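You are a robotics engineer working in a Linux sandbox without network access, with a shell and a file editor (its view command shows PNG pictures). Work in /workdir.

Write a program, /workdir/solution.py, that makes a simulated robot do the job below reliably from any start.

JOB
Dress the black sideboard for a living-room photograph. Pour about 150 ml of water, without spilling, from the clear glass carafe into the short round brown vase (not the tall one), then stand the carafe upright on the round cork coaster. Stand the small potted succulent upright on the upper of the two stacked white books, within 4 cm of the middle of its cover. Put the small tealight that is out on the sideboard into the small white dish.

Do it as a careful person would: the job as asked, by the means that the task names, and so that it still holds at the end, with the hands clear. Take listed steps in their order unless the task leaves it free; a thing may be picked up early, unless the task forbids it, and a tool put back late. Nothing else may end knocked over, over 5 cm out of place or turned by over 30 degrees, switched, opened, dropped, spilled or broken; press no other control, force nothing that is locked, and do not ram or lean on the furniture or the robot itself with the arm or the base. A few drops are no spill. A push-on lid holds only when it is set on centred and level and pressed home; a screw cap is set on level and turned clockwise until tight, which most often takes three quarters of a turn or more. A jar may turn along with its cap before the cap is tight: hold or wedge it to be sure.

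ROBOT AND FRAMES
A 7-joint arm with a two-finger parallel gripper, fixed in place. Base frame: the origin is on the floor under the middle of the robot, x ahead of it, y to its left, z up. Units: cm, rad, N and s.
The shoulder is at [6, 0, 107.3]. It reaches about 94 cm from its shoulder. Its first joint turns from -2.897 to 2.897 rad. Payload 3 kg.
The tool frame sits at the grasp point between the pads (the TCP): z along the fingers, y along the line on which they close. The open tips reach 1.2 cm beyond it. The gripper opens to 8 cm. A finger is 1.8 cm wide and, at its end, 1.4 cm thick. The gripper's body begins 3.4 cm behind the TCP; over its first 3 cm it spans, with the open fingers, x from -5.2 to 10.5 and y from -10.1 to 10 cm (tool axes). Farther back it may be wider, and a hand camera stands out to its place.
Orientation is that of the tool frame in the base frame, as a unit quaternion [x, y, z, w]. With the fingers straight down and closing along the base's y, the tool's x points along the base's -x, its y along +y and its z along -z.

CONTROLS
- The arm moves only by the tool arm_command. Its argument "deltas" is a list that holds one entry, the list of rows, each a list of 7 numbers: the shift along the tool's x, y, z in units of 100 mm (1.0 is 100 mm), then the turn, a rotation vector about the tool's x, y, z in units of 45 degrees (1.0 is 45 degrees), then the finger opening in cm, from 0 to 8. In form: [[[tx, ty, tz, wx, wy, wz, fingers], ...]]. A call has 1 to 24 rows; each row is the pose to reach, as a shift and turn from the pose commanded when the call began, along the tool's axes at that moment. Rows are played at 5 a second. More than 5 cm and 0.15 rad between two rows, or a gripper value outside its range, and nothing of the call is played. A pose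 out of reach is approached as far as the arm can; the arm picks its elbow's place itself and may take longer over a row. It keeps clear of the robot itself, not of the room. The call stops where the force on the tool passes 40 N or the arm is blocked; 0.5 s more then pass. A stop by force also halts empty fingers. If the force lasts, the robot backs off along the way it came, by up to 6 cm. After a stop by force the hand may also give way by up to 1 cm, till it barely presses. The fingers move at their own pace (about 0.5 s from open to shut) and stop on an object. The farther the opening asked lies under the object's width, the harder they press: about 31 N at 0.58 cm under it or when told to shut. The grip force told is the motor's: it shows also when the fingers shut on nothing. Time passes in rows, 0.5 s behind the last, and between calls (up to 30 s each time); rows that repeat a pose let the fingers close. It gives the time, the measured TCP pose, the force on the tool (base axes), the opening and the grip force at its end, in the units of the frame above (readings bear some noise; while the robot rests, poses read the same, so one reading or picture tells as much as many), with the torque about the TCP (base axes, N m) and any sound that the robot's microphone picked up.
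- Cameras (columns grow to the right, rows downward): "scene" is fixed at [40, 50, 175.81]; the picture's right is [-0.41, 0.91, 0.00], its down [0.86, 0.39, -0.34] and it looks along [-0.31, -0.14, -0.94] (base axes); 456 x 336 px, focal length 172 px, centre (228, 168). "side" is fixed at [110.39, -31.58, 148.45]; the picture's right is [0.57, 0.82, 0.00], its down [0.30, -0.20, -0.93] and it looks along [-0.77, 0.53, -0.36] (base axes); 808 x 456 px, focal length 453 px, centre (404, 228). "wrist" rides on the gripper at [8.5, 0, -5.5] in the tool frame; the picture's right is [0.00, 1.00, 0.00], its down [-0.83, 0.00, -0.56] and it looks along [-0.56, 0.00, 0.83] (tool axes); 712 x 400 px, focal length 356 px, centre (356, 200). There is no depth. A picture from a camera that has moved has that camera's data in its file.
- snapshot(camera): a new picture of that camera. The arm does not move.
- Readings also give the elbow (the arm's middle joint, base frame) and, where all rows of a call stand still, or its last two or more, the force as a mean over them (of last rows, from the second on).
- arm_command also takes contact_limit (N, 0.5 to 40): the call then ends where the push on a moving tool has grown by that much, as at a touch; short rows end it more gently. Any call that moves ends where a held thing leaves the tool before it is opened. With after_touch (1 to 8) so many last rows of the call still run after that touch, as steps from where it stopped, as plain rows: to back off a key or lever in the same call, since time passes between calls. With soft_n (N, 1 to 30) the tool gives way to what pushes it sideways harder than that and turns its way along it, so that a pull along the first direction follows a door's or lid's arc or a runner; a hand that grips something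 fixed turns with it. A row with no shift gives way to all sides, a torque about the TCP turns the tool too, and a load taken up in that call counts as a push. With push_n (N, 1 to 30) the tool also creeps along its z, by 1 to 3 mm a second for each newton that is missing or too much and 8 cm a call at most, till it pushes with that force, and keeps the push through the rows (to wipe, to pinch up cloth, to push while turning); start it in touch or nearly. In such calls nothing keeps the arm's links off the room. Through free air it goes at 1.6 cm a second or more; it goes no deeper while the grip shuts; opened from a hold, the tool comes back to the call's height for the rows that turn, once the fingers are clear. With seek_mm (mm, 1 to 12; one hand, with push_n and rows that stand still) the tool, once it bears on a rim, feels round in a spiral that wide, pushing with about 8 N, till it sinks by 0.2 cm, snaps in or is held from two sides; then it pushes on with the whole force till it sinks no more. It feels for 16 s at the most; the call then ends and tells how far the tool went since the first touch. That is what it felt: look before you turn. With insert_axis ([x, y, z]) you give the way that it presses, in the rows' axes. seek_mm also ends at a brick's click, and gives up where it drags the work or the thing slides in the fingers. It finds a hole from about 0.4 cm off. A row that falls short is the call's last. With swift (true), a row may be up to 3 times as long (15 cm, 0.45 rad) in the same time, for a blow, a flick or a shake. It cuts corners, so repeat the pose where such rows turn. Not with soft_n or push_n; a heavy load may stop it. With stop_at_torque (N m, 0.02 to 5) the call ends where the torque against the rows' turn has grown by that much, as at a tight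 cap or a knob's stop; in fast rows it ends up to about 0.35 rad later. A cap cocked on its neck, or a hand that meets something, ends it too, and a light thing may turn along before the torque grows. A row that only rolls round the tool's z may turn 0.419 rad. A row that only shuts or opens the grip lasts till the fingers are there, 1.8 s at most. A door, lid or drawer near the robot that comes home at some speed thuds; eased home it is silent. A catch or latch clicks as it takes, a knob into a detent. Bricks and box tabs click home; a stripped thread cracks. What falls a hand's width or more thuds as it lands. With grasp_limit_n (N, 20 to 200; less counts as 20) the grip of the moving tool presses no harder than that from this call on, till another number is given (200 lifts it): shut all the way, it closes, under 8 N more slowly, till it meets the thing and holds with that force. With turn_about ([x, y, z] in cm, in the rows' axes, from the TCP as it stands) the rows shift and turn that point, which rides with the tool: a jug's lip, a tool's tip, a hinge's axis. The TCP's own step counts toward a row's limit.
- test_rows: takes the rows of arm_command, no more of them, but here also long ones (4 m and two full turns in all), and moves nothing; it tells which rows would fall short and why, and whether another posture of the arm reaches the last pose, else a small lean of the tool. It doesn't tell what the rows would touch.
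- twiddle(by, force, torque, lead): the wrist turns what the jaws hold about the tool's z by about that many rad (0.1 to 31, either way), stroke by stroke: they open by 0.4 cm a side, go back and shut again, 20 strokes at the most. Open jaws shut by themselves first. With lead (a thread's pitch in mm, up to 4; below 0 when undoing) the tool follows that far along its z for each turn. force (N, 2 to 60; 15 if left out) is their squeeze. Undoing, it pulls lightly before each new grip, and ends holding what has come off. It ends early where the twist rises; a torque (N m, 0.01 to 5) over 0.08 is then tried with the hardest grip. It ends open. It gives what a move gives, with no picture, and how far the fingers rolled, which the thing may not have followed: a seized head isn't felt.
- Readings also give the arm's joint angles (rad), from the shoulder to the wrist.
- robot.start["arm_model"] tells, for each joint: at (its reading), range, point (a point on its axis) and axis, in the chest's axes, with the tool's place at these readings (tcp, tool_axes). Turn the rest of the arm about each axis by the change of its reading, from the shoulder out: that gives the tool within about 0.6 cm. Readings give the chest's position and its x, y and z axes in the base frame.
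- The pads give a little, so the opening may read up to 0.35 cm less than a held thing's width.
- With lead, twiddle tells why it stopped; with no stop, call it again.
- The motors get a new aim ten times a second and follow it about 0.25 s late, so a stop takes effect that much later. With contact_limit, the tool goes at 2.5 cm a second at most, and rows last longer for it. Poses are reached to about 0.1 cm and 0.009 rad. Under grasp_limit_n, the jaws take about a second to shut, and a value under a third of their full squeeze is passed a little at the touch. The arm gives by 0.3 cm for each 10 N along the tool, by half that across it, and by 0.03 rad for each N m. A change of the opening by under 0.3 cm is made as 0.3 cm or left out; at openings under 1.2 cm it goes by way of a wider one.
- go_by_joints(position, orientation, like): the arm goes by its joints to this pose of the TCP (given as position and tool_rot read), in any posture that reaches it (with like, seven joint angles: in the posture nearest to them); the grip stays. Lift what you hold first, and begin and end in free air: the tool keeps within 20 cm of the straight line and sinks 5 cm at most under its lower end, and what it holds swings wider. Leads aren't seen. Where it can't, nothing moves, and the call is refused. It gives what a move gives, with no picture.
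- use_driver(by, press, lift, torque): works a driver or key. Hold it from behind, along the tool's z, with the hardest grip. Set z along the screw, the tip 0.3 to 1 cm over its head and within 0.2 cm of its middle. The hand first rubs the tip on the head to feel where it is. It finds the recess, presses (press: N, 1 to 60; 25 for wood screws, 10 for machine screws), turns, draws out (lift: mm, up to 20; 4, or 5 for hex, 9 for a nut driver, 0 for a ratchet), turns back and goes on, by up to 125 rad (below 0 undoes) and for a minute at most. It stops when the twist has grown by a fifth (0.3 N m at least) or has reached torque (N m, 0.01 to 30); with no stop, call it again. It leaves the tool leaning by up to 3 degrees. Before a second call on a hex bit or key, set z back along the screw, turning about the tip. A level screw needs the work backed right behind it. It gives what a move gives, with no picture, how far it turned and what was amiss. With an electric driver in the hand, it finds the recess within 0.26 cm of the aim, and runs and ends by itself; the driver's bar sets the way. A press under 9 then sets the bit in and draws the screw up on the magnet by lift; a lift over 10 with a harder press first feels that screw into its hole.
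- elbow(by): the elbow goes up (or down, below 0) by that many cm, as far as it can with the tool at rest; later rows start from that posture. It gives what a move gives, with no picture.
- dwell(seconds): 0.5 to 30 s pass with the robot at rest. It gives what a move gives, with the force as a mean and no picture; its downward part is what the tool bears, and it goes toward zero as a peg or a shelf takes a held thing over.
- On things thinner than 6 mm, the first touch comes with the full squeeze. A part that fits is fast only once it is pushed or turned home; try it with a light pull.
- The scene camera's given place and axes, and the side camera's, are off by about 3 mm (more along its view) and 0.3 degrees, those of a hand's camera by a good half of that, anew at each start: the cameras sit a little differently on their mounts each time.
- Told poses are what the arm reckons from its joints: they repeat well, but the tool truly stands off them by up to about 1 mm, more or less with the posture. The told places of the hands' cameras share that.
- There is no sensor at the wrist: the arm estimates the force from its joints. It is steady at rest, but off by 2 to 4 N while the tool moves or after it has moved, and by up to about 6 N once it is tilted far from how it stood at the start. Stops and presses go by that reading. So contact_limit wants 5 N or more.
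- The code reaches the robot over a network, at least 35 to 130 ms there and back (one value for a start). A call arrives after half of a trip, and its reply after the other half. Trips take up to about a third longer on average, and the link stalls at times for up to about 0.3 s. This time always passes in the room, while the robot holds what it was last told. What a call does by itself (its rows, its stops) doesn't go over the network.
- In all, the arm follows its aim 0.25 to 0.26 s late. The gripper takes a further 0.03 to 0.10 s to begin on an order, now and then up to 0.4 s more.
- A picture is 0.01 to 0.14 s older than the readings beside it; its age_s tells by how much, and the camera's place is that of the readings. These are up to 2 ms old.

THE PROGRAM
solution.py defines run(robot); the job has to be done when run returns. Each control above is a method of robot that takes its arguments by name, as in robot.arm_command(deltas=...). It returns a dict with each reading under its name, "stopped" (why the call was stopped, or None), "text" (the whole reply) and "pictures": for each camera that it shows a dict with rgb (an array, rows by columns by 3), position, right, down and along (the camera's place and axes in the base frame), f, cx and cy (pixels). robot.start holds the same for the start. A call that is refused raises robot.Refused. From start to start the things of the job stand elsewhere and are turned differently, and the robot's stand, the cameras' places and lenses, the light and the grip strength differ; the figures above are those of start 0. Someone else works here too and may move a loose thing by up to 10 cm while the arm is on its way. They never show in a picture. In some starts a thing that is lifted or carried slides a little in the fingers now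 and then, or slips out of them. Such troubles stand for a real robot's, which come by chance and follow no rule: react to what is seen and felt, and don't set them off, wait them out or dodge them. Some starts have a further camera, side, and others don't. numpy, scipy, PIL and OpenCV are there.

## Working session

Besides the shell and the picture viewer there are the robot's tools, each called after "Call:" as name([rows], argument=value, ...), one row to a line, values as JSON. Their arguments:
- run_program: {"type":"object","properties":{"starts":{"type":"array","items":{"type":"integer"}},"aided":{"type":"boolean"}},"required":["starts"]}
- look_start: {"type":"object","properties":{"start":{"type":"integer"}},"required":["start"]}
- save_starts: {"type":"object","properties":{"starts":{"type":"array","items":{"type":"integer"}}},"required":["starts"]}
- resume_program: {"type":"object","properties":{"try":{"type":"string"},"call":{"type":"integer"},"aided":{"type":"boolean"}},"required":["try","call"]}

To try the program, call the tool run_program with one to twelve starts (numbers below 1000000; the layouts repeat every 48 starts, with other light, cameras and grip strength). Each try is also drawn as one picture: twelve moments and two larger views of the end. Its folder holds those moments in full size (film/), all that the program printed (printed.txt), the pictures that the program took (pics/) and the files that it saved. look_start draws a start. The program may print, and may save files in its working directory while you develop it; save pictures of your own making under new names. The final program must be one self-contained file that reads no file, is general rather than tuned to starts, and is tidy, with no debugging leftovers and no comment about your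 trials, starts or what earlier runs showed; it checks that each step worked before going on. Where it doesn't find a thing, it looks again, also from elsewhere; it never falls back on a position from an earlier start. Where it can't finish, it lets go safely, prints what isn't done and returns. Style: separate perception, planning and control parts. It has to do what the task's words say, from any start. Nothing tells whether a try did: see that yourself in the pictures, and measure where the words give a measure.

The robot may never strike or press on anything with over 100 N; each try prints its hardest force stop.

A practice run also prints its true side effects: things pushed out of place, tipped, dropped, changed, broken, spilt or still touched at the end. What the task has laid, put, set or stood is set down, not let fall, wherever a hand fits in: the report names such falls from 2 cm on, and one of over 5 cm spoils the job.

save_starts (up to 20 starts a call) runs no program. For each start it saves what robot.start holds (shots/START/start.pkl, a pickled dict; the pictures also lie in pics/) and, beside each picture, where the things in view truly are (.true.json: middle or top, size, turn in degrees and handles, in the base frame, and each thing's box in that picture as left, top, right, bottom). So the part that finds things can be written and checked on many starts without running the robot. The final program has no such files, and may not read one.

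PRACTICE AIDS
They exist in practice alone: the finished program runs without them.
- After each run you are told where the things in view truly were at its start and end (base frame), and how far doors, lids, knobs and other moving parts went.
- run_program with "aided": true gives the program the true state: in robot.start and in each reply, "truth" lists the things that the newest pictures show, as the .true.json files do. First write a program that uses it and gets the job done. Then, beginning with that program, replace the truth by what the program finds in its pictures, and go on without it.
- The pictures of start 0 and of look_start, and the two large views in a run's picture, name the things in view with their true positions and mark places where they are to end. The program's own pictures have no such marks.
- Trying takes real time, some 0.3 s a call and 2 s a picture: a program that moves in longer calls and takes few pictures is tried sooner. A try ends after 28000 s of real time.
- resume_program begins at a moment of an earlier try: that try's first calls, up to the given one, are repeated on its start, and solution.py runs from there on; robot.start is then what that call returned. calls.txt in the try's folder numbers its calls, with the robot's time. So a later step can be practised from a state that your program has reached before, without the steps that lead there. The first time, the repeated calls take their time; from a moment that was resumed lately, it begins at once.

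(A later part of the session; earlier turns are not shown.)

Call:
run_program(starts=[61,62,63,64,65,67,68,71,74,75,77,78], aided=true)

```text
start 61: the program ran to its end; ended at 226 s after 138 calls; force stops 0; side effects: none; picture: runs/015_start61/film.png
truly, at the start (base frame, cm): carafe middle [44.0, 10.5, 110.8], turned -122.0 degrees; round vase middle [59.4, 64.2, 106.7], turned 96.0 degrees; coaster middle [65.5, 11.6, 98.5], turned -109.0 degrees; succulent middle [56.7, -7.5, 103.4], turned -1.0 degrees; travel guide middle [54.9, 40.9, 102.7], turned -86.0 degrees; tealight middle [43.5, -21.3, 99.0], turned 22.0 degrees; trinket dish middle [70.2, -8.2, 99.4], turned 37.0 degrees
truly, at the end (base frame, cm): carafe middle [65.6, 11.7, 111.4], turned -152.0 degrees; round vase middle [49.9, 61.9, 106.7], turned 112.0 degrees; coaster middle [65.5, 11.6, 98.5], turned -109.0 degrees; succulent middle [55.5, 38.4, 109.4], turned 15.0 degrees; travel guide middle [55.2, 38.3, 102.7], turned -85.0 degrees; tealight middle [70.1, -8.4, 99.8], turned 90.0 degrees; trinket dish middle [70.2, -8.2, 99.4], turned 37.0 degrees
truly, parts that move: radio volume knob turns from 0 (shut) to 270 (open) degrees: 0 at the start, 0 to 0 on the way, 0 at the end; radio tuning knob turns from 0 (shut) to 270 (open) degrees: 0 at the start, 0 to 0 on the way, 0 at the end; travel guide cover turns from 0 (shut) to 178 (open) degrees: -0 at the start, -0 to -0 on the way, -0 at the end; gardening book cover turns from 0 (shut) to 178 (open) degrees: -0 at the start, -0 to -0 on the way, -0 at the end; top drawer slides from 0 (shut) to 300 (open) mm: 0 at the start, 0 to 0 on the way, 0 at the end
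                                                                                                                                                                                                                                                                                                                                                                                                                                                                                                                                                                                                                                                                                                                                                                                                                                                                                                                                                                                                                                                                                                                                                                                                                                                                                                                                                                                                                                                                                                                                                                                                                                                                                                                                                                                                                                                                                                                                9s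 saw tall vase #5 NONE; 24s saw tall vase #6 NONE; 26s saw tall vase #7 NONE; 28s saw tall vase #8 NONE; 30s saw tall vase #9 NONE; 34s TRUE round vase [59.4, 64.2, 106.7]->[53.5, 64.4, 106.7]; 44s TRUE round vase [53.5, 64.4, 106.7]->[49.9, 61.9, 106.7]; 44s TRUE travel guide [54.9, 40.9, 102.7]->[55.2, 38.3, 102.7]; 44s TRUE travel guide cover [55.2, 40.9, 104.0]->[55.5, 38.4, 104.0]; 44s TRUE gardening book cover [55.2, 40.9, 101.0]->[55.4, 39.2, 101.0]; 44s TRUE gardening book [54.8, 40.9, 99.7]->[55.1, 39.1, 99.7]; 44s ! take: the vase moved; 74s took w7.03; 128s ! seek: the books moved; 147s took w7.73; 193s took w3.72 END 226s

start 62: the program ran to its end; ended at 216 s after 137 calls; force stops 0; side effects: none; picture: runs/015_start62/film.png
truly, at the start (base frame, cm): carafe middle [49.0, 11.4, 110.8], turned 160.0 degrees; round vase middle [50.9, 66.9, 106.7], turned 22.0 degrees; coaster middle [68.0, 17.6, 98.5], turned 0.0 degrees; succulent middle [57.6, -8.9, 103.4], turned 80.0 degrees; travel guide middle [54.9, 42.6, 102.7], turned -86.0 degrees; tealight middle [45.2, -23.5, 99.0], turned 14.0 degrees; trinket dish middle [73.4, 1.8, 99.4], turned 69.0 degrees; travel guide cover middle [55.2, 42.6, 104.0], turned to -0.0 degrees (shut 0.0, open 178.0); gardening book cover middle [55.2, 42.6, 101.0], turned to -0.0 degrees (shut 0.0, open 178.0)
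truly, at the end (base frame, cm): carafe middle [68.4, 18.1, 111.4], turned 131.0 degrees; round vase middle [50.9, 66.9, 106.7], turned 22.0 degrees; coaster middle [68.0, 17.6, 98.5], turned 0.0 degrees; succulent middle [54.8, 42.6, 109.4], turned 131.0 degrees; travel guide middle [54.9, 42.6, 102.7], turned -86.0 degrees; tealight middle [73.1, 1.8, 99.8], turned 54.0 degrees; trinket dish middle [73.4, 1.8, 99.4], turned 69.0 degrees
truly, parts that move: travel guide cover turns from 0 (shut) to 178 (open) degrees: -0 at the start, -0 to -0 on the way, -0 at the end; gardening book cover turns from 0 (shut) to 178 (open) degrees: -0 at the start, -0 to -0 on the way, -0 at the end; radio volume knob turns from 0 (shut) to 270 (open) degrees: 0 at the start, 0 to 0 on the way, 0 at the end; radio tuning knob turns from 0 (shut) to 270 (open) degrees: 0 at the start, 0 to 0 on the way, 0 at the end; top drawer slides from 0 (shut) to 300 (open) mm: 0 at the start, 0 to 0 on the way, 0 at the end
                                                                                                                                                                                                                                                                                                                                                                                                                                                                                                                                                                                                                                                                                                                                                                                                                                                                                                                                                                                                                                                                                                                                                                                                                                                                                                                                                                                                                                    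                                                                                                                                                                                                                                                                                                                                                                                                                                                                                                                                                                                                                                                                                                                                                                                                                                                                                                                                                                                                              24s go refused; 43s took w7.06; 113s took w7.72; 158s took w3.73; 164s ! carry: the tealight slipped out of the fingers; 186s took w3.73 END 215s

start 63: the program ran to its end; ended at 185 s after 115 calls; force stops 0; side effects: none; picture: runs/015_start63/film.png
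truly, at the start (base frame, cm): carafe middle [55.0, 12.4, 110.8], turned 0.0 degrees; round vase middle [56.8, 60.9, 106.7], turned -1.0 degrees; coaster middle [73.0, 12.4, 98.5], turned 0.0 degrees; succulent middle [53.0, -0.6, 103.4], turned 171.0 degrees; travel guide middle [59.9, 37.4, 102.7], turned -86.0 degrees; tealight middle [48.2, -15.5, 99.0], turned 21.0 degrees; trinket dish middle [79.4, -7.2, 99.4], turned -156.0 degrees
truly, at the end (base frame, cm): carafe middle [73.0, 12.7, 111.4], turned -33.0 degrees; round vase middle [56.8, 60.9, 106.7], turned -1.0 degrees; coaster middle [73.0, 12.4, 98.5], turned 0.0 degrees; succulent middle [59.8, 37.5, 109.4], turned -123.0 degrees; travel guide middle [59.9, 37.4, 102.7], turned -86.0 degrees; tealight middle [79.5, -7.0, 99.8], turned 20.0 degrees; trinket dish middle [79.4, -7.2, 99.4], turned -156.0 degrees
truly, parts that move: radio volume knob turns from 0 (shut) to 270 (open) degrees: 0 at the start, 0 to 0 on the way, 0 at the end; travel guide cover turns from 0 (shut) to 178 (open) degrees: -0 at the start, -0 to -0 on the way, -0 at the end; gardening book cover turns from 0 (shut) to 178 (open) degrees: -0 at the start, -0 to -0 on the way, -0 at the end; top drawer slides from 0 (shut) to 300 (open) mm: 0 at the start, 0 to 0 on the way, 0 at the end; radio tuning knob turns from 0 (shut) to 270 (open) degrees: 0 at the start, 0 to 0 on the way, 0 at the end
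                                                                                                                                                                                                                                                                                                                                                                                                                                                                                                                                                                                                                                                                                                                                                                                                                                                                                                                                                                                                                                                                                                                                                                                                                                                                                                                                                                                                                                                                                                                                                                                                                                                                                                                                                                                                                                                                                                                                                                                                                                                                                                                                                                                                                                                                                                                                                                                                                                                                                                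                                          40s took w6.99; 112s took w7.71; 158s took w3.72 END 185s

start 64: the program ran to its end; ended at 204 s after 126 calls; force stops 0; side effects: none; picture: runs/015_start64/film.png
truly, at the start (base frame, cm): carafe middle [45.0, 13.5, 110.8], turned 0.0 degrees; round vase middle [45.5, 63.3, 106.7], turned 87.0 degrees; coaster middle [63.0, 13.5, 98.5], turned 0.0 degrees; succulent middle [39.4, -3.4, 103.4], turned -153.0 degrees; travel guide middle [49.9, 38.5, 102.7], turned -86.0 degrees; tealight middle [38.1, -30.3, 99.0], turned 7.0 degrees; trinket dish middle [64.8, -6.9, 99.4], turned 84.0 degrees
truly, at the end (base frame, cm): carafe middle [62.9, 13.8, 111.4], turned -52.0 degrees; round vase middle [45.5, 63.3, 106.7], turned 87.0 degrees; coaster middle [63.0, 13.5, 98.5], turned 0.0 degrees; succulent middle [49.8, 38.6, 109.4], turned -136.0 degrees; travel guide middle [49.9, 38.5, 102.7], turned -86.0 degrees; tealight middle [64.7, -6.8, 99.8], turned 28.0 degrees; trinket dish middle [64.8, -6.9, 99.4], turned 84.0 degrees
truly, parts that move: travel guide cover turns from 0 (shut) to 178 (open) degrees: -0 at the start, -0 to -0 on the way, -0 at the end; gardening book cover turns from 0 (shut) to 178 (open) degrees: -0 at the start, -0 to -0 on the way, -0 at the end; radio volume knob turns from 0 (shut) to 270 (open) degrees: 0 at the start, 0 to 0 on the way, 0 at the end; radio tuning knob turns from 0 (shut) to 270 (open) degrees: 0 at the start, 0 to 0 on the way, 0 at the end; top drawer slides from 0 (shut) to 300 (open) mm: 0 at the start, 0 to 0 on the way, 0 at the end
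                                                                                                                                                                                                                                                                                                                                                                                                                                                                                                                                                                                                                                                                                                                                                                                                                                                                                                                                                                                                                                                                                                                                                                                                                                                                                                                                                                                                                                                                                                                                                                                                                                                                                                                                                                                                                                                                                                                                                                                                                                                                                                                                                                                                                                                                                                                                                                                                                                                                         42s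 took w7.12; 122s took w7.72; 145s go off; 146s go off; 147s go off; 148s go off; 150s go off; 176s took w3.72 END 204s

start 65: the program ran to its end; ended at 201 s after 129 calls; force stops 0; side effects: none; picture: runs/015_start65/film.png
truly, at the start (base frame, cm): carafe middle [44.8, 36.6, 110.8], turned -96.0 degrees; round vase middle [23.5, 83.7, 106.7], turned -124.0 degrees; coaster middle [55.7, 55.3, 98.5], turned 76.0 degrees; succulent middle [60.5, 23.1, 103.4], turned -128.0 degrees; travel guide middle [29.5, 55.1, 102.7], turned -41.0 degrees; tealight middle [69.2, 4.0, 99.0], turned 128.0 degrees; trinket dish middle [75.9, 31.1, 99.4], turned -67.0 degrees
truly, at the end (base frame, cm): carafe middle [55.7, 55.1, 111.4], turned -83.0 degrees; round vase middle [23.5, 83.7, 106.7], turned -124.0 degrees; coaster middle [55.7, 55.3, 98.5], turned 76.0 degrees; succulent middle [29.5, 54.9, 109.4], turned -69.0 degrees; travel guide middle [29.5, 55.1, 102.7], turned -41.0 degrees; tealight middle [75.9, 30.9, 99.8], turned 143.0 degrees; trinket dish middle [75.9, 31.1, 99.4], turned -67.0 degrees
truly, parts that move: travel guide cover turns from 0 (shut) to 178 (open) degrees: -0 at the start, -0 to -0 on the way, -0 at the end; gardening book cover turns from 0 (shut) to 178 (open) degrees: -0 at the start, -0 to -0 on the way, -0 at the end; radio volume knob turns from 0 (shut) to 270 (open) degrees: 0 at the start, 0 to 0 on the way, 0 at the end; radio tuning knob turns from 0 (shut) to 270 (open) degrees: 0 at the start, 0 to 0 on the way, 0 at the end
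                                                                                                                                                                                                                                                                                                                                                                                                                                                                                                                                                                                                                                                                                                                                                                                                                                                                                                                                                                                                                                                                                                                                                                                                                                                                                                                                                                                                                                                                                                                                                                                                                                                                                                                                                                                                                                                                                                                                                                                                                                                                                                                                                                                                                                                            40s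 took w7.08; 113s took w7.72; 147s TRUE tealight [69.2, 4.0, 99.0]->[71.0, -1.9, 99.1]; 147s TRUE tealight [71.0, -1.9, 99.1]->[71.2, -2.6, 99.1]; 147s ! take: the tealight is not where it was; 156s TRUE tealight [71.2, -2.6, 99.1]->[72.0, -4.8, 99.0]; 156s ! take: the tealight is not where it was; 175s took w3.72 END 201s

start 67: the program ran to its end; ended at 239 s after 158 calls; force stops 0; side effects: none; picture: runs/015_start67/film.png
truly, at the start (base frame, cm): carafe middle [50.0, 13.9, 110.8], turned 0.0 degrees; round vase middle [68.0, 64.4, 106.7], turned 83.0 degrees; coaster middle [68.0, 13.9, 98.5], turned 0.0 degrees; succulent middle [51.0, -28.3, 103.4], turned 110.0 degrees; travel guide middle [54.9, 38.9, 102.7], turned -86.0 degrees; tealight middle [52.3, -17.7, 99.0], turned -28.0 degrees; trinket dish middle [69.1, -1.0, 99.4], turned 104.0 degrees
truly, at the end (base frame, cm): carafe middle [68.4, 13.6, 111.4], turned 0.0 degrees; round vase middle [68.0, 64.4, 106.7], turned 83.0 degrees; coaster middle [67.9, 13.9, 98.5], turned 0.0 degrees; succulent middle [55.0, 38.6, 109.4], turned 135.0 degrees; travel guide middle [54.9, 38.9, 102.7], turned -86.0 degrees; tealight middle [69.4, -1.0, 99.8], turned 156.0 degrees; trinket dish middle [69.1, -1.0, 99.4], turned 104.0 degrees
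truly, parts that move: travel guide cover turns from 0 (shut) to 178 (open) degrees: -0 at the start, -0 to -0 on the way, -0 at the end; gardening book cover turns from 0 (shut) to 178 (open) degrees: -0 at the start, -0 to -0 on the way, -0 at the end; top drawer slides from 0 (shut) to 300 (open) mm: 0 at the start, 0 to 0 on the way, 0 at the end; radio volume knob turns from 0 (shut) to 270 (open) degrees: 0 at the start, 0 to 0 on the way, 0 at the end; radio tuning knob turns from 0 (shut) to 270 (open) degrees: 0 at the start, 0 to 0 on the way, 0 at the end
                                                                                                                                                                                                                                                                                                                                                                                                                                                                                                                                                                                                                                                                                                                                                                                                                                                                                                                                                                                                                                                                                                                                                                                                                                                                                                                                                                                                                                                                                                                                                                                                                                                                                                                                                                                                                                                                                                  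                                                                                                                                                                                                                                                                                                                                                                                                                                                                                                                                                                           38s took w7.06; 43s ! carry: the carafe slid in the fingers; 84s took w7.12; 158s took w7.75; 204s took w3.72 END 239s

start 68: the program ran to its end; ended at 191 s after 120 calls; force stops 0; side effects: none; picture: runs/015_start68/film.png
truly, at the start (base frame, cm): carafe middle [39.3, 27.8, 110.8], turned 119.0 degrees; round vase middle [10.5, 66.3, 106.7], turned -35.0 degrees; coaster middle [59.3, 42.1, 98.5], turned 136.0 degrees; succulent middle [55.9, 11.6, 103.4], turned -63.0 degrees; travel guide middle [27.3, 50.3, 102.7], turned -41.0 degrees; tealight middle [56.8, 24.4, 99.0], turned 34.0 degrees; trinket dish middle [69.1, 27.6, 99.4], turned -22.0 degrees
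truly, at the end (base frame, cm): carafe middle [59.1, 41.9, 111.4], turned 57.0 degrees; round vase middle [10.5, 66.3, 106.7], turned -35.0 degrees; coaster middle [59.3, 42.1, 98.5], turned 136.0 degrees; succulent middle [27.1, 50.3, 109.4], turned -24.0 degrees; travel guide middle [27.3, 50.3, 102.7], turned -41.0 degrees; tealight middle [69.0, 27.7, 99.8], turned 167.0 degrees; trinket dish middle [69.1, 27.6, 99.4], turned -22.0 degrees
truly, parts that move: radio volume knob turns from 0 (shut) to 270 (open) degrees: 0 at the start, 0 to 0 on the way, 0 at the end; travel guide cover turns from 0 (shut) to 178 (open) degrees: -0 at the start, -0 to -0 on the way, -0 at the end; gardening book cover turns from 0 (shut) to 178 (open) degrees: -0 at the start, -0 to -0 on the way, -0 at the end; top drawer slides from 0 (shut) to 300 (open) mm: 0 at the start, 0 to 0 on the way, 0 at the end; radio tuning knob turns from 0 (shut) to 270 (open) degrees: 0 at the start, 0 to 0 on the way, 0 at the end
                                                                                                                                                                                                                                                                                                                                                                                                                                                                                                                                                                                                                                                                                                                                                                                                                                                                                                                                                                                                                                                                                                                                                                                                                                                                                                                                                                                                                              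                                                                                                                                                                                                                                                                                                                                                                                                                                                                                                                                                                                                                                                                                                                                                                                                                                                                                                                                                                                                                                                                                                            40s took w7.11; 113s took w7.74; 157s took w3.71 END 191s

start 71: the program ran to its end; ended at 202 s after 127 calls; force stops 0; side effects: none; picture: runs/015_start71/film.png
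truly, at the start (base frame, cm): carafe middle [31.6, 32.2, 110.8], turned 31.0 degrees; round vase middle [5.2, 80.8, 106.7], turned -31.0 degrees; coaster middle [48.4, 53.5, 98.5], turned 135.0 degrees; succulent middle [52.8, 13.6, 103.4], turned -17.0 degrees; travel guide middle [21.5, 63.9, 102.7], turned -41.0 degrees; tealight middle [44.1, 36.4, 99.0], turned -174.0 degrees; trinket dish middle [58.4, 43.3, 99.4], turned 15.0 degrees
truly, at the end (base frame, cm): carafe middle [49.2, 53.7, 111.4], turned 52.0 degrees; round vase middle [5.2, 80.8, 106.7], turned -31.0 degrees; coaster middle [48.3, 53.5, 98.5], turned 135.0 degrees; succulent middle [21.5, 63.9, 109.4], turned 58.0 degrees; travel guide middle [21.5, 63.9, 102.7], turned -41.0 degrees; tealight middle [58.4, 43.1, 99.8], turned -179.0 degrees; trinket dish middle [58.4, 43.3, 99.4], turned 15.0 degrees
truly, parts that move: travel guide cover turns from 0 (shut) to 178 (open) degrees: -0 at the start, -0 to -0 on the way, -0 at the end; gardening book cover turns from 0 (shut) to 178 (open) degrees: -0 at the start, -0 to -0 on the way, -0 at the end; top drawer slides from 0 (shut) to 300 (open) mm: 0 at the start, 0 to 0 on the way, 0 at the end; radio volume knob turns from 0 (shut) to 270 (open) degrees: 0 at the start, 0 to 0 on the way, 0 at the end; radio tuning knob turns from 0 (shut) to 270 (open) degrees: 0 at the start, 0 to 0 on the way, 0 at the end
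                                                                                                                                                                                                                                                                                                                                                                                                                                                                                                                                                                                                                                                                                                                                                                                                                                                                                                                                                                                                                                                                                                                                                                                                                                                                                                                                                                                                                                                                                                                                                                                                                                                                                                                                                                                                                                                                                                                                                                                                                                                                                                                                                                                                                                                                                                                                                                                                                                                                     48s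 took w7.0; 122s took w7.72; 150s saw succulent #43 q0.32 e[ 1.3  -0.47]; 158s go off; 175s took w3.7; 196s go off END 202s

start 74: the program ran to its end; ended at 191 s after 123 calls; force stops 0; side effects: none; picture: runs/015_start74/film.png
truly, at the start (base frame, cm): carafe middle [32.0, 29.6, 110.8], turned 140.0 degrees; round vase middle [5.0, 66.3, 106.7], turned 47.0 degrees; coaster middle [53.2, 47.8, 98.5], turned 106.0 degrees; succulent middle [47.7, 17.8, 103.4], turned 80.0 degrees; travel guide middle [24.2, 53.4, 102.7], turned -41.0 degrees; tealight middle [78.1, -0.6, 99.0], turned -2.0 degrees; trinket dish middle [69.1, 31.0, 99.4], turned 178.0 degrees
truly, at the end (base frame, cm): carafe middle [52.6, 47.5, 111.4], turned 113.0 degrees; round vase middle [5.0, 66.3, 106.7], turned 47.0 degrees; coaster middle [53.1, 47.8, 98.5], turned 106.0 degrees; succulent middle [24.1, 53.4, 109.4], turned 143.0 degrees; travel guide middle [24.2, 53.4, 102.7], turned -41.0 degrees; tealight middle [69.0, 30.9, 99.8], turned -20.0 degrees; trinket dish middle [69.1, 31.0, 99.4], turned 178.0 degrees
truly, parts that move: travel guide cover turns from 0 (shut) to 178 (open) degrees: -0 at the start, -0 to -0 on the way, -0 at the end; gardening book cover turns from 0 (shut) to 178 (open) degrees: -0 at the start, -0 to -0 on the way, -0 at the end; top drawer slides from 0 (shut) to 300 (open) mm: 0 at the start, 0 to 0 on the way, 0 at the end; radio volume knob turns from 0 (shut) to 270 (open) degrees: 0 at the start, 0 to 0 on the way, 0 at the end; radio tuning knob turns from 0 (shut) to 270 (open) degrees: 0 at the start, 0 to 0 on the way, 0 at the end
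                                                                                                                                                                                                                                                                                                                                                                                                                                                                                                                                                                                                                                                                                                                                                                                                                                                                                                                                                                                                                                                                                                                                                                                                                                                                                                                                                                                                                                                                                                                                                                                                                                                                                                                                                                                                                                                                                                                                                                                                                                                                                                                                                                                                                                                                                                                                                                                                                                                                          41s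 took w7.08; 114s took w7.73; 136s go off; 138s go off; 139s go off; 141s go off; 142s go off; 165s took w3.7 END 190s

start 75: the program ran to its end; ended at 190 s after 122 calls; force stops 0; side effects: none; picture: runs/015_start75/film.png
truly, at the start (base frame, cm): carafe middle [39.2, 35.1, 110.8], turned 17.0 degrees; round vase middle [18.3, 76.7, 106.7], turned 34.0 degrees; coaster middle [46.3, 55.9, 98.5], turned -96.0 degrees; succulent middle [53.3, 25.4, 103.4], turned 153.0 degrees; travel guide middle [26.1, 51.5, 102.7], turned -41.0 degrees; tealight middle [64.6, 21.0, 99.0], turned -90.0 degrees; trinket dish middle [69.1, 32.0, 99.4], turned 153.0 degrees
truly, at the end (base frame, cm): carafe middle [46.8, 55.9, 111.4], turned 50.0 degrees; round vase middle [18.3, 76.7, 106.7], turned 34.0 degrees; coaster middle [46.3, 55.9, 98.5], turned -96.0 degrees; succulent middle [26.1, 51.5, 109.4], turned 178.0 degrees; travel guide middle [26.1, 51.5, 102.7], turned -41.0 degrees; tealight middle [69.6, 32.1, 99.8], turned 23.0 degrees; trinket dish middle [69.1, 32.0, 99.4], turned 153.0 degrees
truly, parts that move: travel guide cover turns from 0 (shut) to 178 (open) degrees: -0 at the start, -0 to -0 on the way, -0 at the end; gardening book cover turns from 0 (shut) to 178 (open) degrees: -0 at the start, -0 to -0 on the way, -0 at the end; radio volume knob turns from 0 (shut) to 270 (open) degrees: 0 at the start, 0 to 0 on the way, 0 at the end; radio tuning knob turns from 0 (shut) to 270 (open) degrees: 0 at the start, 0 to 0 on the way, 0 at the end
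                                                                                                                                                                                                                                                                                                                                                                                                                                                                                                                                                                                                                                                                                                                                                                                                                                                                                                                                                                                                                                                                                                                                                                                                                                                                                                                                                                                                                                                                                                                                                                                                                                                                                                                                                                                                                                                                                                                                                                                                                                                                                                                                                                                                                                                                                                                                                                                                                                                                                                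                                          42s took w7.06; 116s took w7.72; 160s took w3.73 END 190s

start 77: the program ran to its end; ended at 191 s after 118 calls; force stops 0; side effects: none; picture: runs/015_start77/film.png
truly, at the start (base frame, cm): carafe middle [38.8, 24.8, 110.8], turned 45.0 degrees; round vase middle [17.0, 72.2, 106.7], turned -142.0 degrees; coaster middle [51.5, 37.5, 98.5], turned 45.0 degrees; succulent middle [54.3, 9.1, 103.4], turned 114.0 degrees; travel guide middle [24.6, 45.9, 102.7], turned -41.0 degrees; tealight middle [76.9, -6.8, 99.0], turned 172.0 degrees; trinket dish middle [71.1, 23.1, 99.4], turned -64.0 degrees
truly, at the end (base frame, cm): carafe middle [51.5, 37.4, 111.4], turned 61.0 degrees; round vase middle [17.0, 72.2, 106.7], turned -142.0 degrees; coaster middle [51.6, 37.6, 98.5], turned 45.0 degrees; succulent middle [24.9, 45.7, 109.4], turned 126.0 degrees; travel guide middle [24.6, 45.9, 102.7], turned -41.0 degrees; tealight middle [71.1, 23.0, 99.8], turned 137.0 degrees; trinket dish middle [71.1, 23.1, 99.4], turned -64.0 degrees
truly, parts that move: travel guide cover turns from 0 (shut) to 178 (open) degrees: -0 at the start, -0 to -0 on the way, -0 at the end; gardening book cover turns from 0 (shut) to 178 (open) degrees: -0 at the start, -0 to -0 on the way, -0 at the end; top drawer slides from 0 (shut) to 300 (open) mm: 0 at the start, 0 to 0 on the way, 0 at the end; radio volume knob turns from 0 (shut) to 270 (open) degrees: 0 at the start, 0 to 0 on the way, 0 at the end; radio tuning knob turns from 0 (shut) to 270 (open) degrees: 0 at the start, 0 to 0 on the way, 0 at the end
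                                                                                                                                                                                                                                                                                                                                                                                                                                                                                                                                                                                                                                                                                                                                                                                                                                                                                                                                                                                                                                                                                                                                                                                                                                                                                                                                                                                                                                                                                                                                                                                                                                                                                                                                                                                                                                                                                                                                                                                                                                                                                                                                                                                                                                                                                                                                                                                                                                                                                                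                           26s go refused; 43s took w6.96; 117s took w7.73; 163s took w3.7 END 190s

start 78: the program ran to its end; ended at 205 s after 127 calls; force stops 0; side effects: none; picture: runs/015_start78/film.png
truly, at the start (base frame, cm): carafe middle [30.8, 26.7, 110.8], turned -165.0 degrees; round vase middle [5.1, 73.1, 106.7], turned 140.0 degrees; coaster middle [46.6, 49.1, 98.5], turned -162.0 degrees; succulent middle [42.6, 19.0, 103.4], turned 44.0 degrees; travel guide middle [19.8, 55.2, 102.7], turned -41.0 degrees; tealight middle [59.5, 7.1, 99.0], turned -162.0 degrees; trinket dish middle [53.0, 33.7, 99.4], turned -33.0 degrees
truly, at the end (base frame, cm): carafe middle [46.5, 49.2, 111.4], turned -122.0 degrees; round vase middle [5.1, 73.1, 106.7], turned 140.0 degrees; coaster middle [46.6, 49.1, 98.5], turned -162.0 degrees; succulent middle [19.8, 55.3, 109.4], turned 33.0 degrees; travel guide middle [19.8, 55.2, 102.7], turned -41.0 degrees; tealight middle [52.8, 33.8, 99.8], turned -104.0 degrees; trinket dish middle [53.0, 33.7, 99.4], turned -33.0 degrees
truly, parts that move: travel guide cover turns from 0 (shut) to 178 (open) degrees: -0 at the start, -0 to -0 on the way, -0 at the end; gardening book cover turns from 0 (shut) to 178 (open) degrees: -0 at the start, -0 to -0 on the way, -0 at the end; top drawer slides from 0 (shut) to 300 (open) mm: 0 at the start, 0 to 0 on the way, 0 at the end; radio volume knob turns from 0 (shut) to 270 (open) degrees: 0 at the start, 0 to 0 on the way, 0 at the end
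                                                                                                                                                                                                                                                                                                                                                                                                                                                                                                                                                                                                                                                                                                                                                                                                                                                                                                                                                                                                                                                                                                                                                                                                                                                                                                                                                                                                                                                                                                                                                                                                                                                                                                                                                                                                                                                                                                                                                                                                                                                                                                                                                                                                                                                                                                                                                                                                                                                                                                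                                            47s took w7.1; 127s took w7.72; 175s took w3.7 END 205s
```

```bash
cd /workdir && ls && ls runs | tail -30 && wc -l src/*.py && cat runs/015_start61/printed.txt | head -120
```

```text
build.sh
dev
e1.py
ed.py
gfit.py
inhand.py
level.py
lv.py
mont.py
o1.txt
o2.txt
pics
r1.pkl
r2.pkl
rl.py
runs
shots
solution.py
src
start0
summ.py
t1.py
t10.py
t11.py
t12.py
t13.py
t14.py
t15.py
t16.py
t17.py
t18.py
t19.py
t2.py
t20.py
t21.py
t22.py
t3.py
t4.py
t5.py
t6.py
t7.py
t8.py
t9.py
tp.py
tplan.py
tw.py
tw2.py
util.py
v
w12.pkl
w36.pkl
011_start53
011_start54
011_start55
011_start56
011_start57
012_start50
012_start53
012_start58
013_start53
013_start58
013_start59
013_start60
014_start60
014_start66
014_start69
014_start70
014_start72
014_start76
015_start61
015_start62
015_start63
015_start64
015_start65
015_start67
015_start68
015_start71
015_start74
015_start75
015_start77
015_start78
  199 src/a_head.py
  467 src/b_perc.py
  501 src/c_plan.py
  536 src/d_ctrl.py
 1703 total
   t 0.0 [ 41.04   1.59 142.68] F [0.0, 0.0, 0.0] w 7.99 0.3 q [ 0.01 -0.41  0.02  1.54  0.01  2.01  0.03] 
0s > survey
   pic 1 scene
   t 2.1 [ 28.96 -19.26 148.21] F [0.9, -0.6, 0.3] w 7.99 0.0 q [-0.67 -0.41 -0.02  1.34 -0.01  2.2   0.01] 
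   pic 2 wrist
   t 4.4 [ 35.95   1.64 148.19] F [-0.5, 0.2, 1.4] w 7.99 0.0 q [ 0.05 -0.41  0.    1.35 -0.    2.2  -0.  ] 
   pic 3 wrist
   t 6.5 [ 26.42  21.94 148.19] F [0.3, 0.9, 0.0] w 7.99 0.0 q [ 0.8  -0.41  0.01  1.35  0.    2.2  -0.01] 
   pic 4 wrist
   t 8.7 [  5.96  29.99 148.16] F [0.3, 0.9, -0.2] w 7.99 0.0 q [ 1.58 -0.41 -0.    1.35 -0.    2.2   0.01] 
   pic 5 wrist
  seen radio [ 64.47 -32.24  98.2 ] -91 q0.78 err None
  seen books [55.12 40.98 98.2 ] -86 q0.70 err [0.22 0.08]
  seen succulent [56.82 -7.59 98.2 ] 21 q0.70 err [ 0.12 -0.09]
  seen vase [59.91 64.34 98.2 ] 0 q0.58 err [0.51 0.14]
9s saw tall vase #5 NONE
  seen carafe [44.13 10.33 98.2 ] 0 q0.57 err [ 0.13 -0.17]
  seen dish [70.4 -8.3 98.2] 0 q0.86 err [ 0.2 -0.1]
  seen coaster [65.71 11.49 98.2 ] 0 q0.78 err [ 0.21 -0.11]
  seen tealight [ 43.66 -21.43  98.2 ] 0 q0.85 err [ 0.16 -0.13]
9s > seek
9s > look_at
   t 19.9 [ 41.21   4.77 146.58] F [-0.2, 1.5, 0.6] w 7.99 0.0 q [ 0.82 -0.48 -0.58  1.46  0.2   1.98  0.12] 
   t 21.9 [ 23.99 -42.97 138.22] F [-0.4, 1.2, -0.2] w 7.99 0.1 q [ 0.15 -0.56 -1.2   1.55  0.38  1.76  0.28] 
   t 23.7 [ 49.52 -37.3  119.29] F [-0.8, 0.7, 0.8] w 7.99 0.0 q [-0.13 -0.06 -0.56  1.85 -0.04  1.21  0.03] 
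   pic 6 wrist
24s saw tall vase #6 NONE
24s > look_at
   t 25.6 [ 53.2  -13.45 122.27] F [0.0, -0.4, 0.2] w 7.99 0.0 q [ 0.07 -0.12 -0.32  1.78 -0.04  1.63  0.03] 
   pic 7 wrist
26s saw tall vase #7 NONE
26s > look_at
   t 28.0 [ 60.66  16.95 123.2 ] F [-0.7, -0.7, -0.2] w 7.99 0.1 q [ 0.41  0.39  0.02  1.09 -0.3   2.08 -0.64] 
   pic 8 wrist
28s saw tall vase #8 NONE
28s > look_at
   t 29.8 [ 58.35  39.41 122.37] F [-0.8, 0.8, 0.5] w 7.99 0.0 q [ 0.62  0.49  0.1   0.98 -0.15  1.8  -0.72] 
   pic 9 wrist
30s saw tall vase #9 NONE
30s > look_at
   t 32.3 [ 47.46  47.1  139.5 ] F [-0.4, -0.5, 1.0] w 7.99 0.1 q [ 1.01  0.36 -0.11  0.78 -0.22  1.81 -0.85] 
   t 34.3 [ 45.91  73.13 118.82] F [0.7, 0.6, 0.5] w 7.99 0.1 q [ 1.16  0.64  0.04  1.14 -1.07  0.93 -1.74] 
34s TRUE round vase [59.4, 64.2, 106.7]->[53.5, 64.4, 106.7]
   pic 10 wrist
  seen tall vase [55.99 82.72 98.2 ] 0 q0.39 err [-0.01 -0.18]
34s > take
   t 40.2 [ 44.36  50.41 118.24] F [-4.5, 3.6, 29.5] w 7.99 0.1 q [ 0.94  0.23  0.29  1.68 -1.1   1.5  -1.29] 
   t 42.6 [ 35.01  26.23 121.14] F [-3.0, -0.2, -2.5] w 7.99 0.0 q [ 0.73 -0.1   0.52  2.2  -1.11  2.15 -0.91] 
   t 44.0 [ 35.01  26.22 121.15] F [-3.06, -0.21, -2.55] w 7.99 0.0 q [ 0.73 -0.1   0.52  2.2  -1.11  2.15 -0.91] 
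44s TRUE round vase [53.5, 64.4, 106.7]->[49.9, 61.9, 106.7]
44s TRUE travel guide [54.9, 40.9, 102.7]->[55.2, 38.3, 102.7]
44s TRUE travel guide cover [55.2, 40.9, 104.0]->[55.5, 38.4, 104.0]
44s TRUE gardening book cover [55.2, 40.9, 101.0]->[55.4, 39.2, 101.0]
44s TRUE gardening book [54.8, 40.9, 99.7]->[55.1, 39.1, 99.7]
   pic 11 wrist
   pic 12 scene
  seen carafe [44.06 10.65 98.2 ] 0 q0.62 err [0.06 0.15]
  seen vase [49.91 61.84 98.2 ] 0 q0.57 err [ 0.01 -0.06]
44s ! take: the vase moved
Setback: the vase moved.
44s > take
   t 52.0 [ 37.07  25.77 126.39] F [-1.0, -0.7, -0.2] w 7.99 0.1 q [ 0.94 -0.22 -0.06  1.8  -0.34  1.96 -0.12] 
   t 53.9 [ 42.83  23.04 147.86] F [0.7, 1.8, -1.1] w 7.99 0.2 q [ 1.22 -0.33 -0.7   1.4   0.44  1.79  0.66] 
   t 55.7 [ 47.44  -1.29 171.53] F [1.4, 1.0, -1.0] w 7.99 0.1 q [ 1.52 -0.49 -1.31  1.    1.15  1.59  1.46] 
   t 57.5 [ 53.73  -4.93 145.54] F [2.7, 1.5, -0.2] w 7.99 0.2 q [ 1.07 -0.43 -1.29  1.63  1.08  1.75  1.24] 
   t 59.3 [ 44.02  -7.63 121.16] F [1.7, 1.9, -0.8] w 7.99 0.1 q [ 0.62 -0.4  -1.23  2.26  0.96  1.88  1.04] 
   t 60.7 [ 44.05  -7.63 121.2 ] F [1.69, 1.77, -0.63] w 7.99 0.0 q [ 0.62 -0.4  -1.23  2.25  0.96  1.88  1.04] 
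   pic 13 wrist
   pic 14 scene
  seen carafe [44.15  9.9  98.2 ] 0 q0.60 err [ 0.15 -0.6 ]
   t 64.2 [ 44.11   3.58 118.24] F [0.9, 0.5, -0.7] w 7.99 0.0 q [ 0.56 -0.48 -0.94  2.49  1.07  1.62  0.99] 
   pic 15 wrist
   pic 16 scene
  seen carafe [44.12 10.11 98.2 ] 0 q0.50 err [ 0.12 -0.39]
   t 68.6 [ 44.09   6.84 118.12] F [2.5, 1.2, -0.4] w 7.99 0.1 q [ 0.58 -0.51 -0.88  2.54  1.12  1.55  1.  ] 
   pic 17 wrist
69s > close_on
   t 72.0 [ 44.09   9.95 118.22] F [2.2, 2.0, 0.3] w 7.99 0.0 q [ 0.59 -0.53 -0.81  2.57  1.18  1.48  1.  ] 
   t 73.8 [ 44.02   9.91 118.21] F [1.35, 1.95, 0.27] w 7.03 43.2 q [ 0.59 -0.53 -0.81  2.57  1.18  1.48  1.  ] 
74s took w7.03
74s > pour
74s > carry
   t 78.4 [ 44.1    9.9  126.21] F [1.4, 1.3, -8.4] w 7.03 42.4 q [ 0.56 -0.64 -0.72  2.49  1.19  1.46  1.19] 
78s > look_past_load
   pic 18 wrist
  grip [-0.35  0.06 20.04] [ 0.   -0.18  0.14]
   pic 19 scene
   t 83.1 [ 53.24  41.27 128.98] F [1.2, 0.9, -7.3] w 7.03 43.0 q [ 0.87 -0.13 -0.33  2.08  1.81  0.95  1.1 ] 
83s > look_past_load
   pic 20 wrist
  grip [-0.34  0.07 20.05] [0.   0.09 0.11]
   pic 21 scene
   t 88.1 [ 55.83  42.1  126.38] F [0.9, 0.8, -8.3] w 7.01 41.8 q [ 0.82 -0.02 -0.31  2.02  1.84  1.02  0.07] 
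88s > look_past_load
   pic 22 wrist
  grip [-0.44 -0.06 20.  ] [ 0.   -0.4  -0.26]
   pic 23 scene
  seen vase [50.27 61.66 98.2 ] 0 q0.48 err [ 0.37 -0.24]
   t 93.8 [ 57.94  59.22 123.88] F [1.6, 1.9, -8.0] w 7.01 41.2 q [ 0.99  0.37 -0.28  1.58  2.03  0.84 -0.17] 
94s > look_past_load
   pic 24 wrist
  grip [-0.6  -0.11 20.21] [ 0.   -0.9  -2.16]
   t 95.4 [ 57.69  59.06 122.03] F [2.3, 0.8, -7.8] w 7.01 41.5 q [ 0.98  0.37 -0.28  1.61  2.05  0.84 -0.22] 
   pic 25 wrist
   t 100.9 [ 53.4   40.97 129.15] F [2.1, 1.1, -9.5] w 7.01 42.1 q [ 0.85 -0.13 -0.31  2.07  1.79  0.96  1.06] 
101s > put
101s > carry
   t 101.9 [ 53.37  40.97 130.49] F [1.9, 2.1, -8.9] w 6.94 38.5 q [ 0.84 -0.14 -0.3   2.05  1.76  0.95  1.11] 
102s > look_past_load
   pic 26 wrist
  grip [-0.62  0.01 20.  ] [ 0.   -0.3  -0.48]
   pic 27 scene
   t 106.7 [ 65.3   10.89 130.19] F [-0.2, 2.5, -8.6] w 6.91 37.6 q [ 0.63 -0.25 -0.58  2.13  1.73  0.88  1.11] 
107s > look_past_load
   pic 28 wrist
  grip [-0.63 -0.02 19.9 ] [ 0.    0.45 -0.08]
   pic 29 scene
   t 110.8 [ 65.32  11.01 122.65] F [0.2, 1.2, -8.0] w 6.91 37.8 q [ 0.62 -0.16 -0.62  2.22  1.85  0.99  0.94] 
111s > look_past_load
   pic 30 wrist
```

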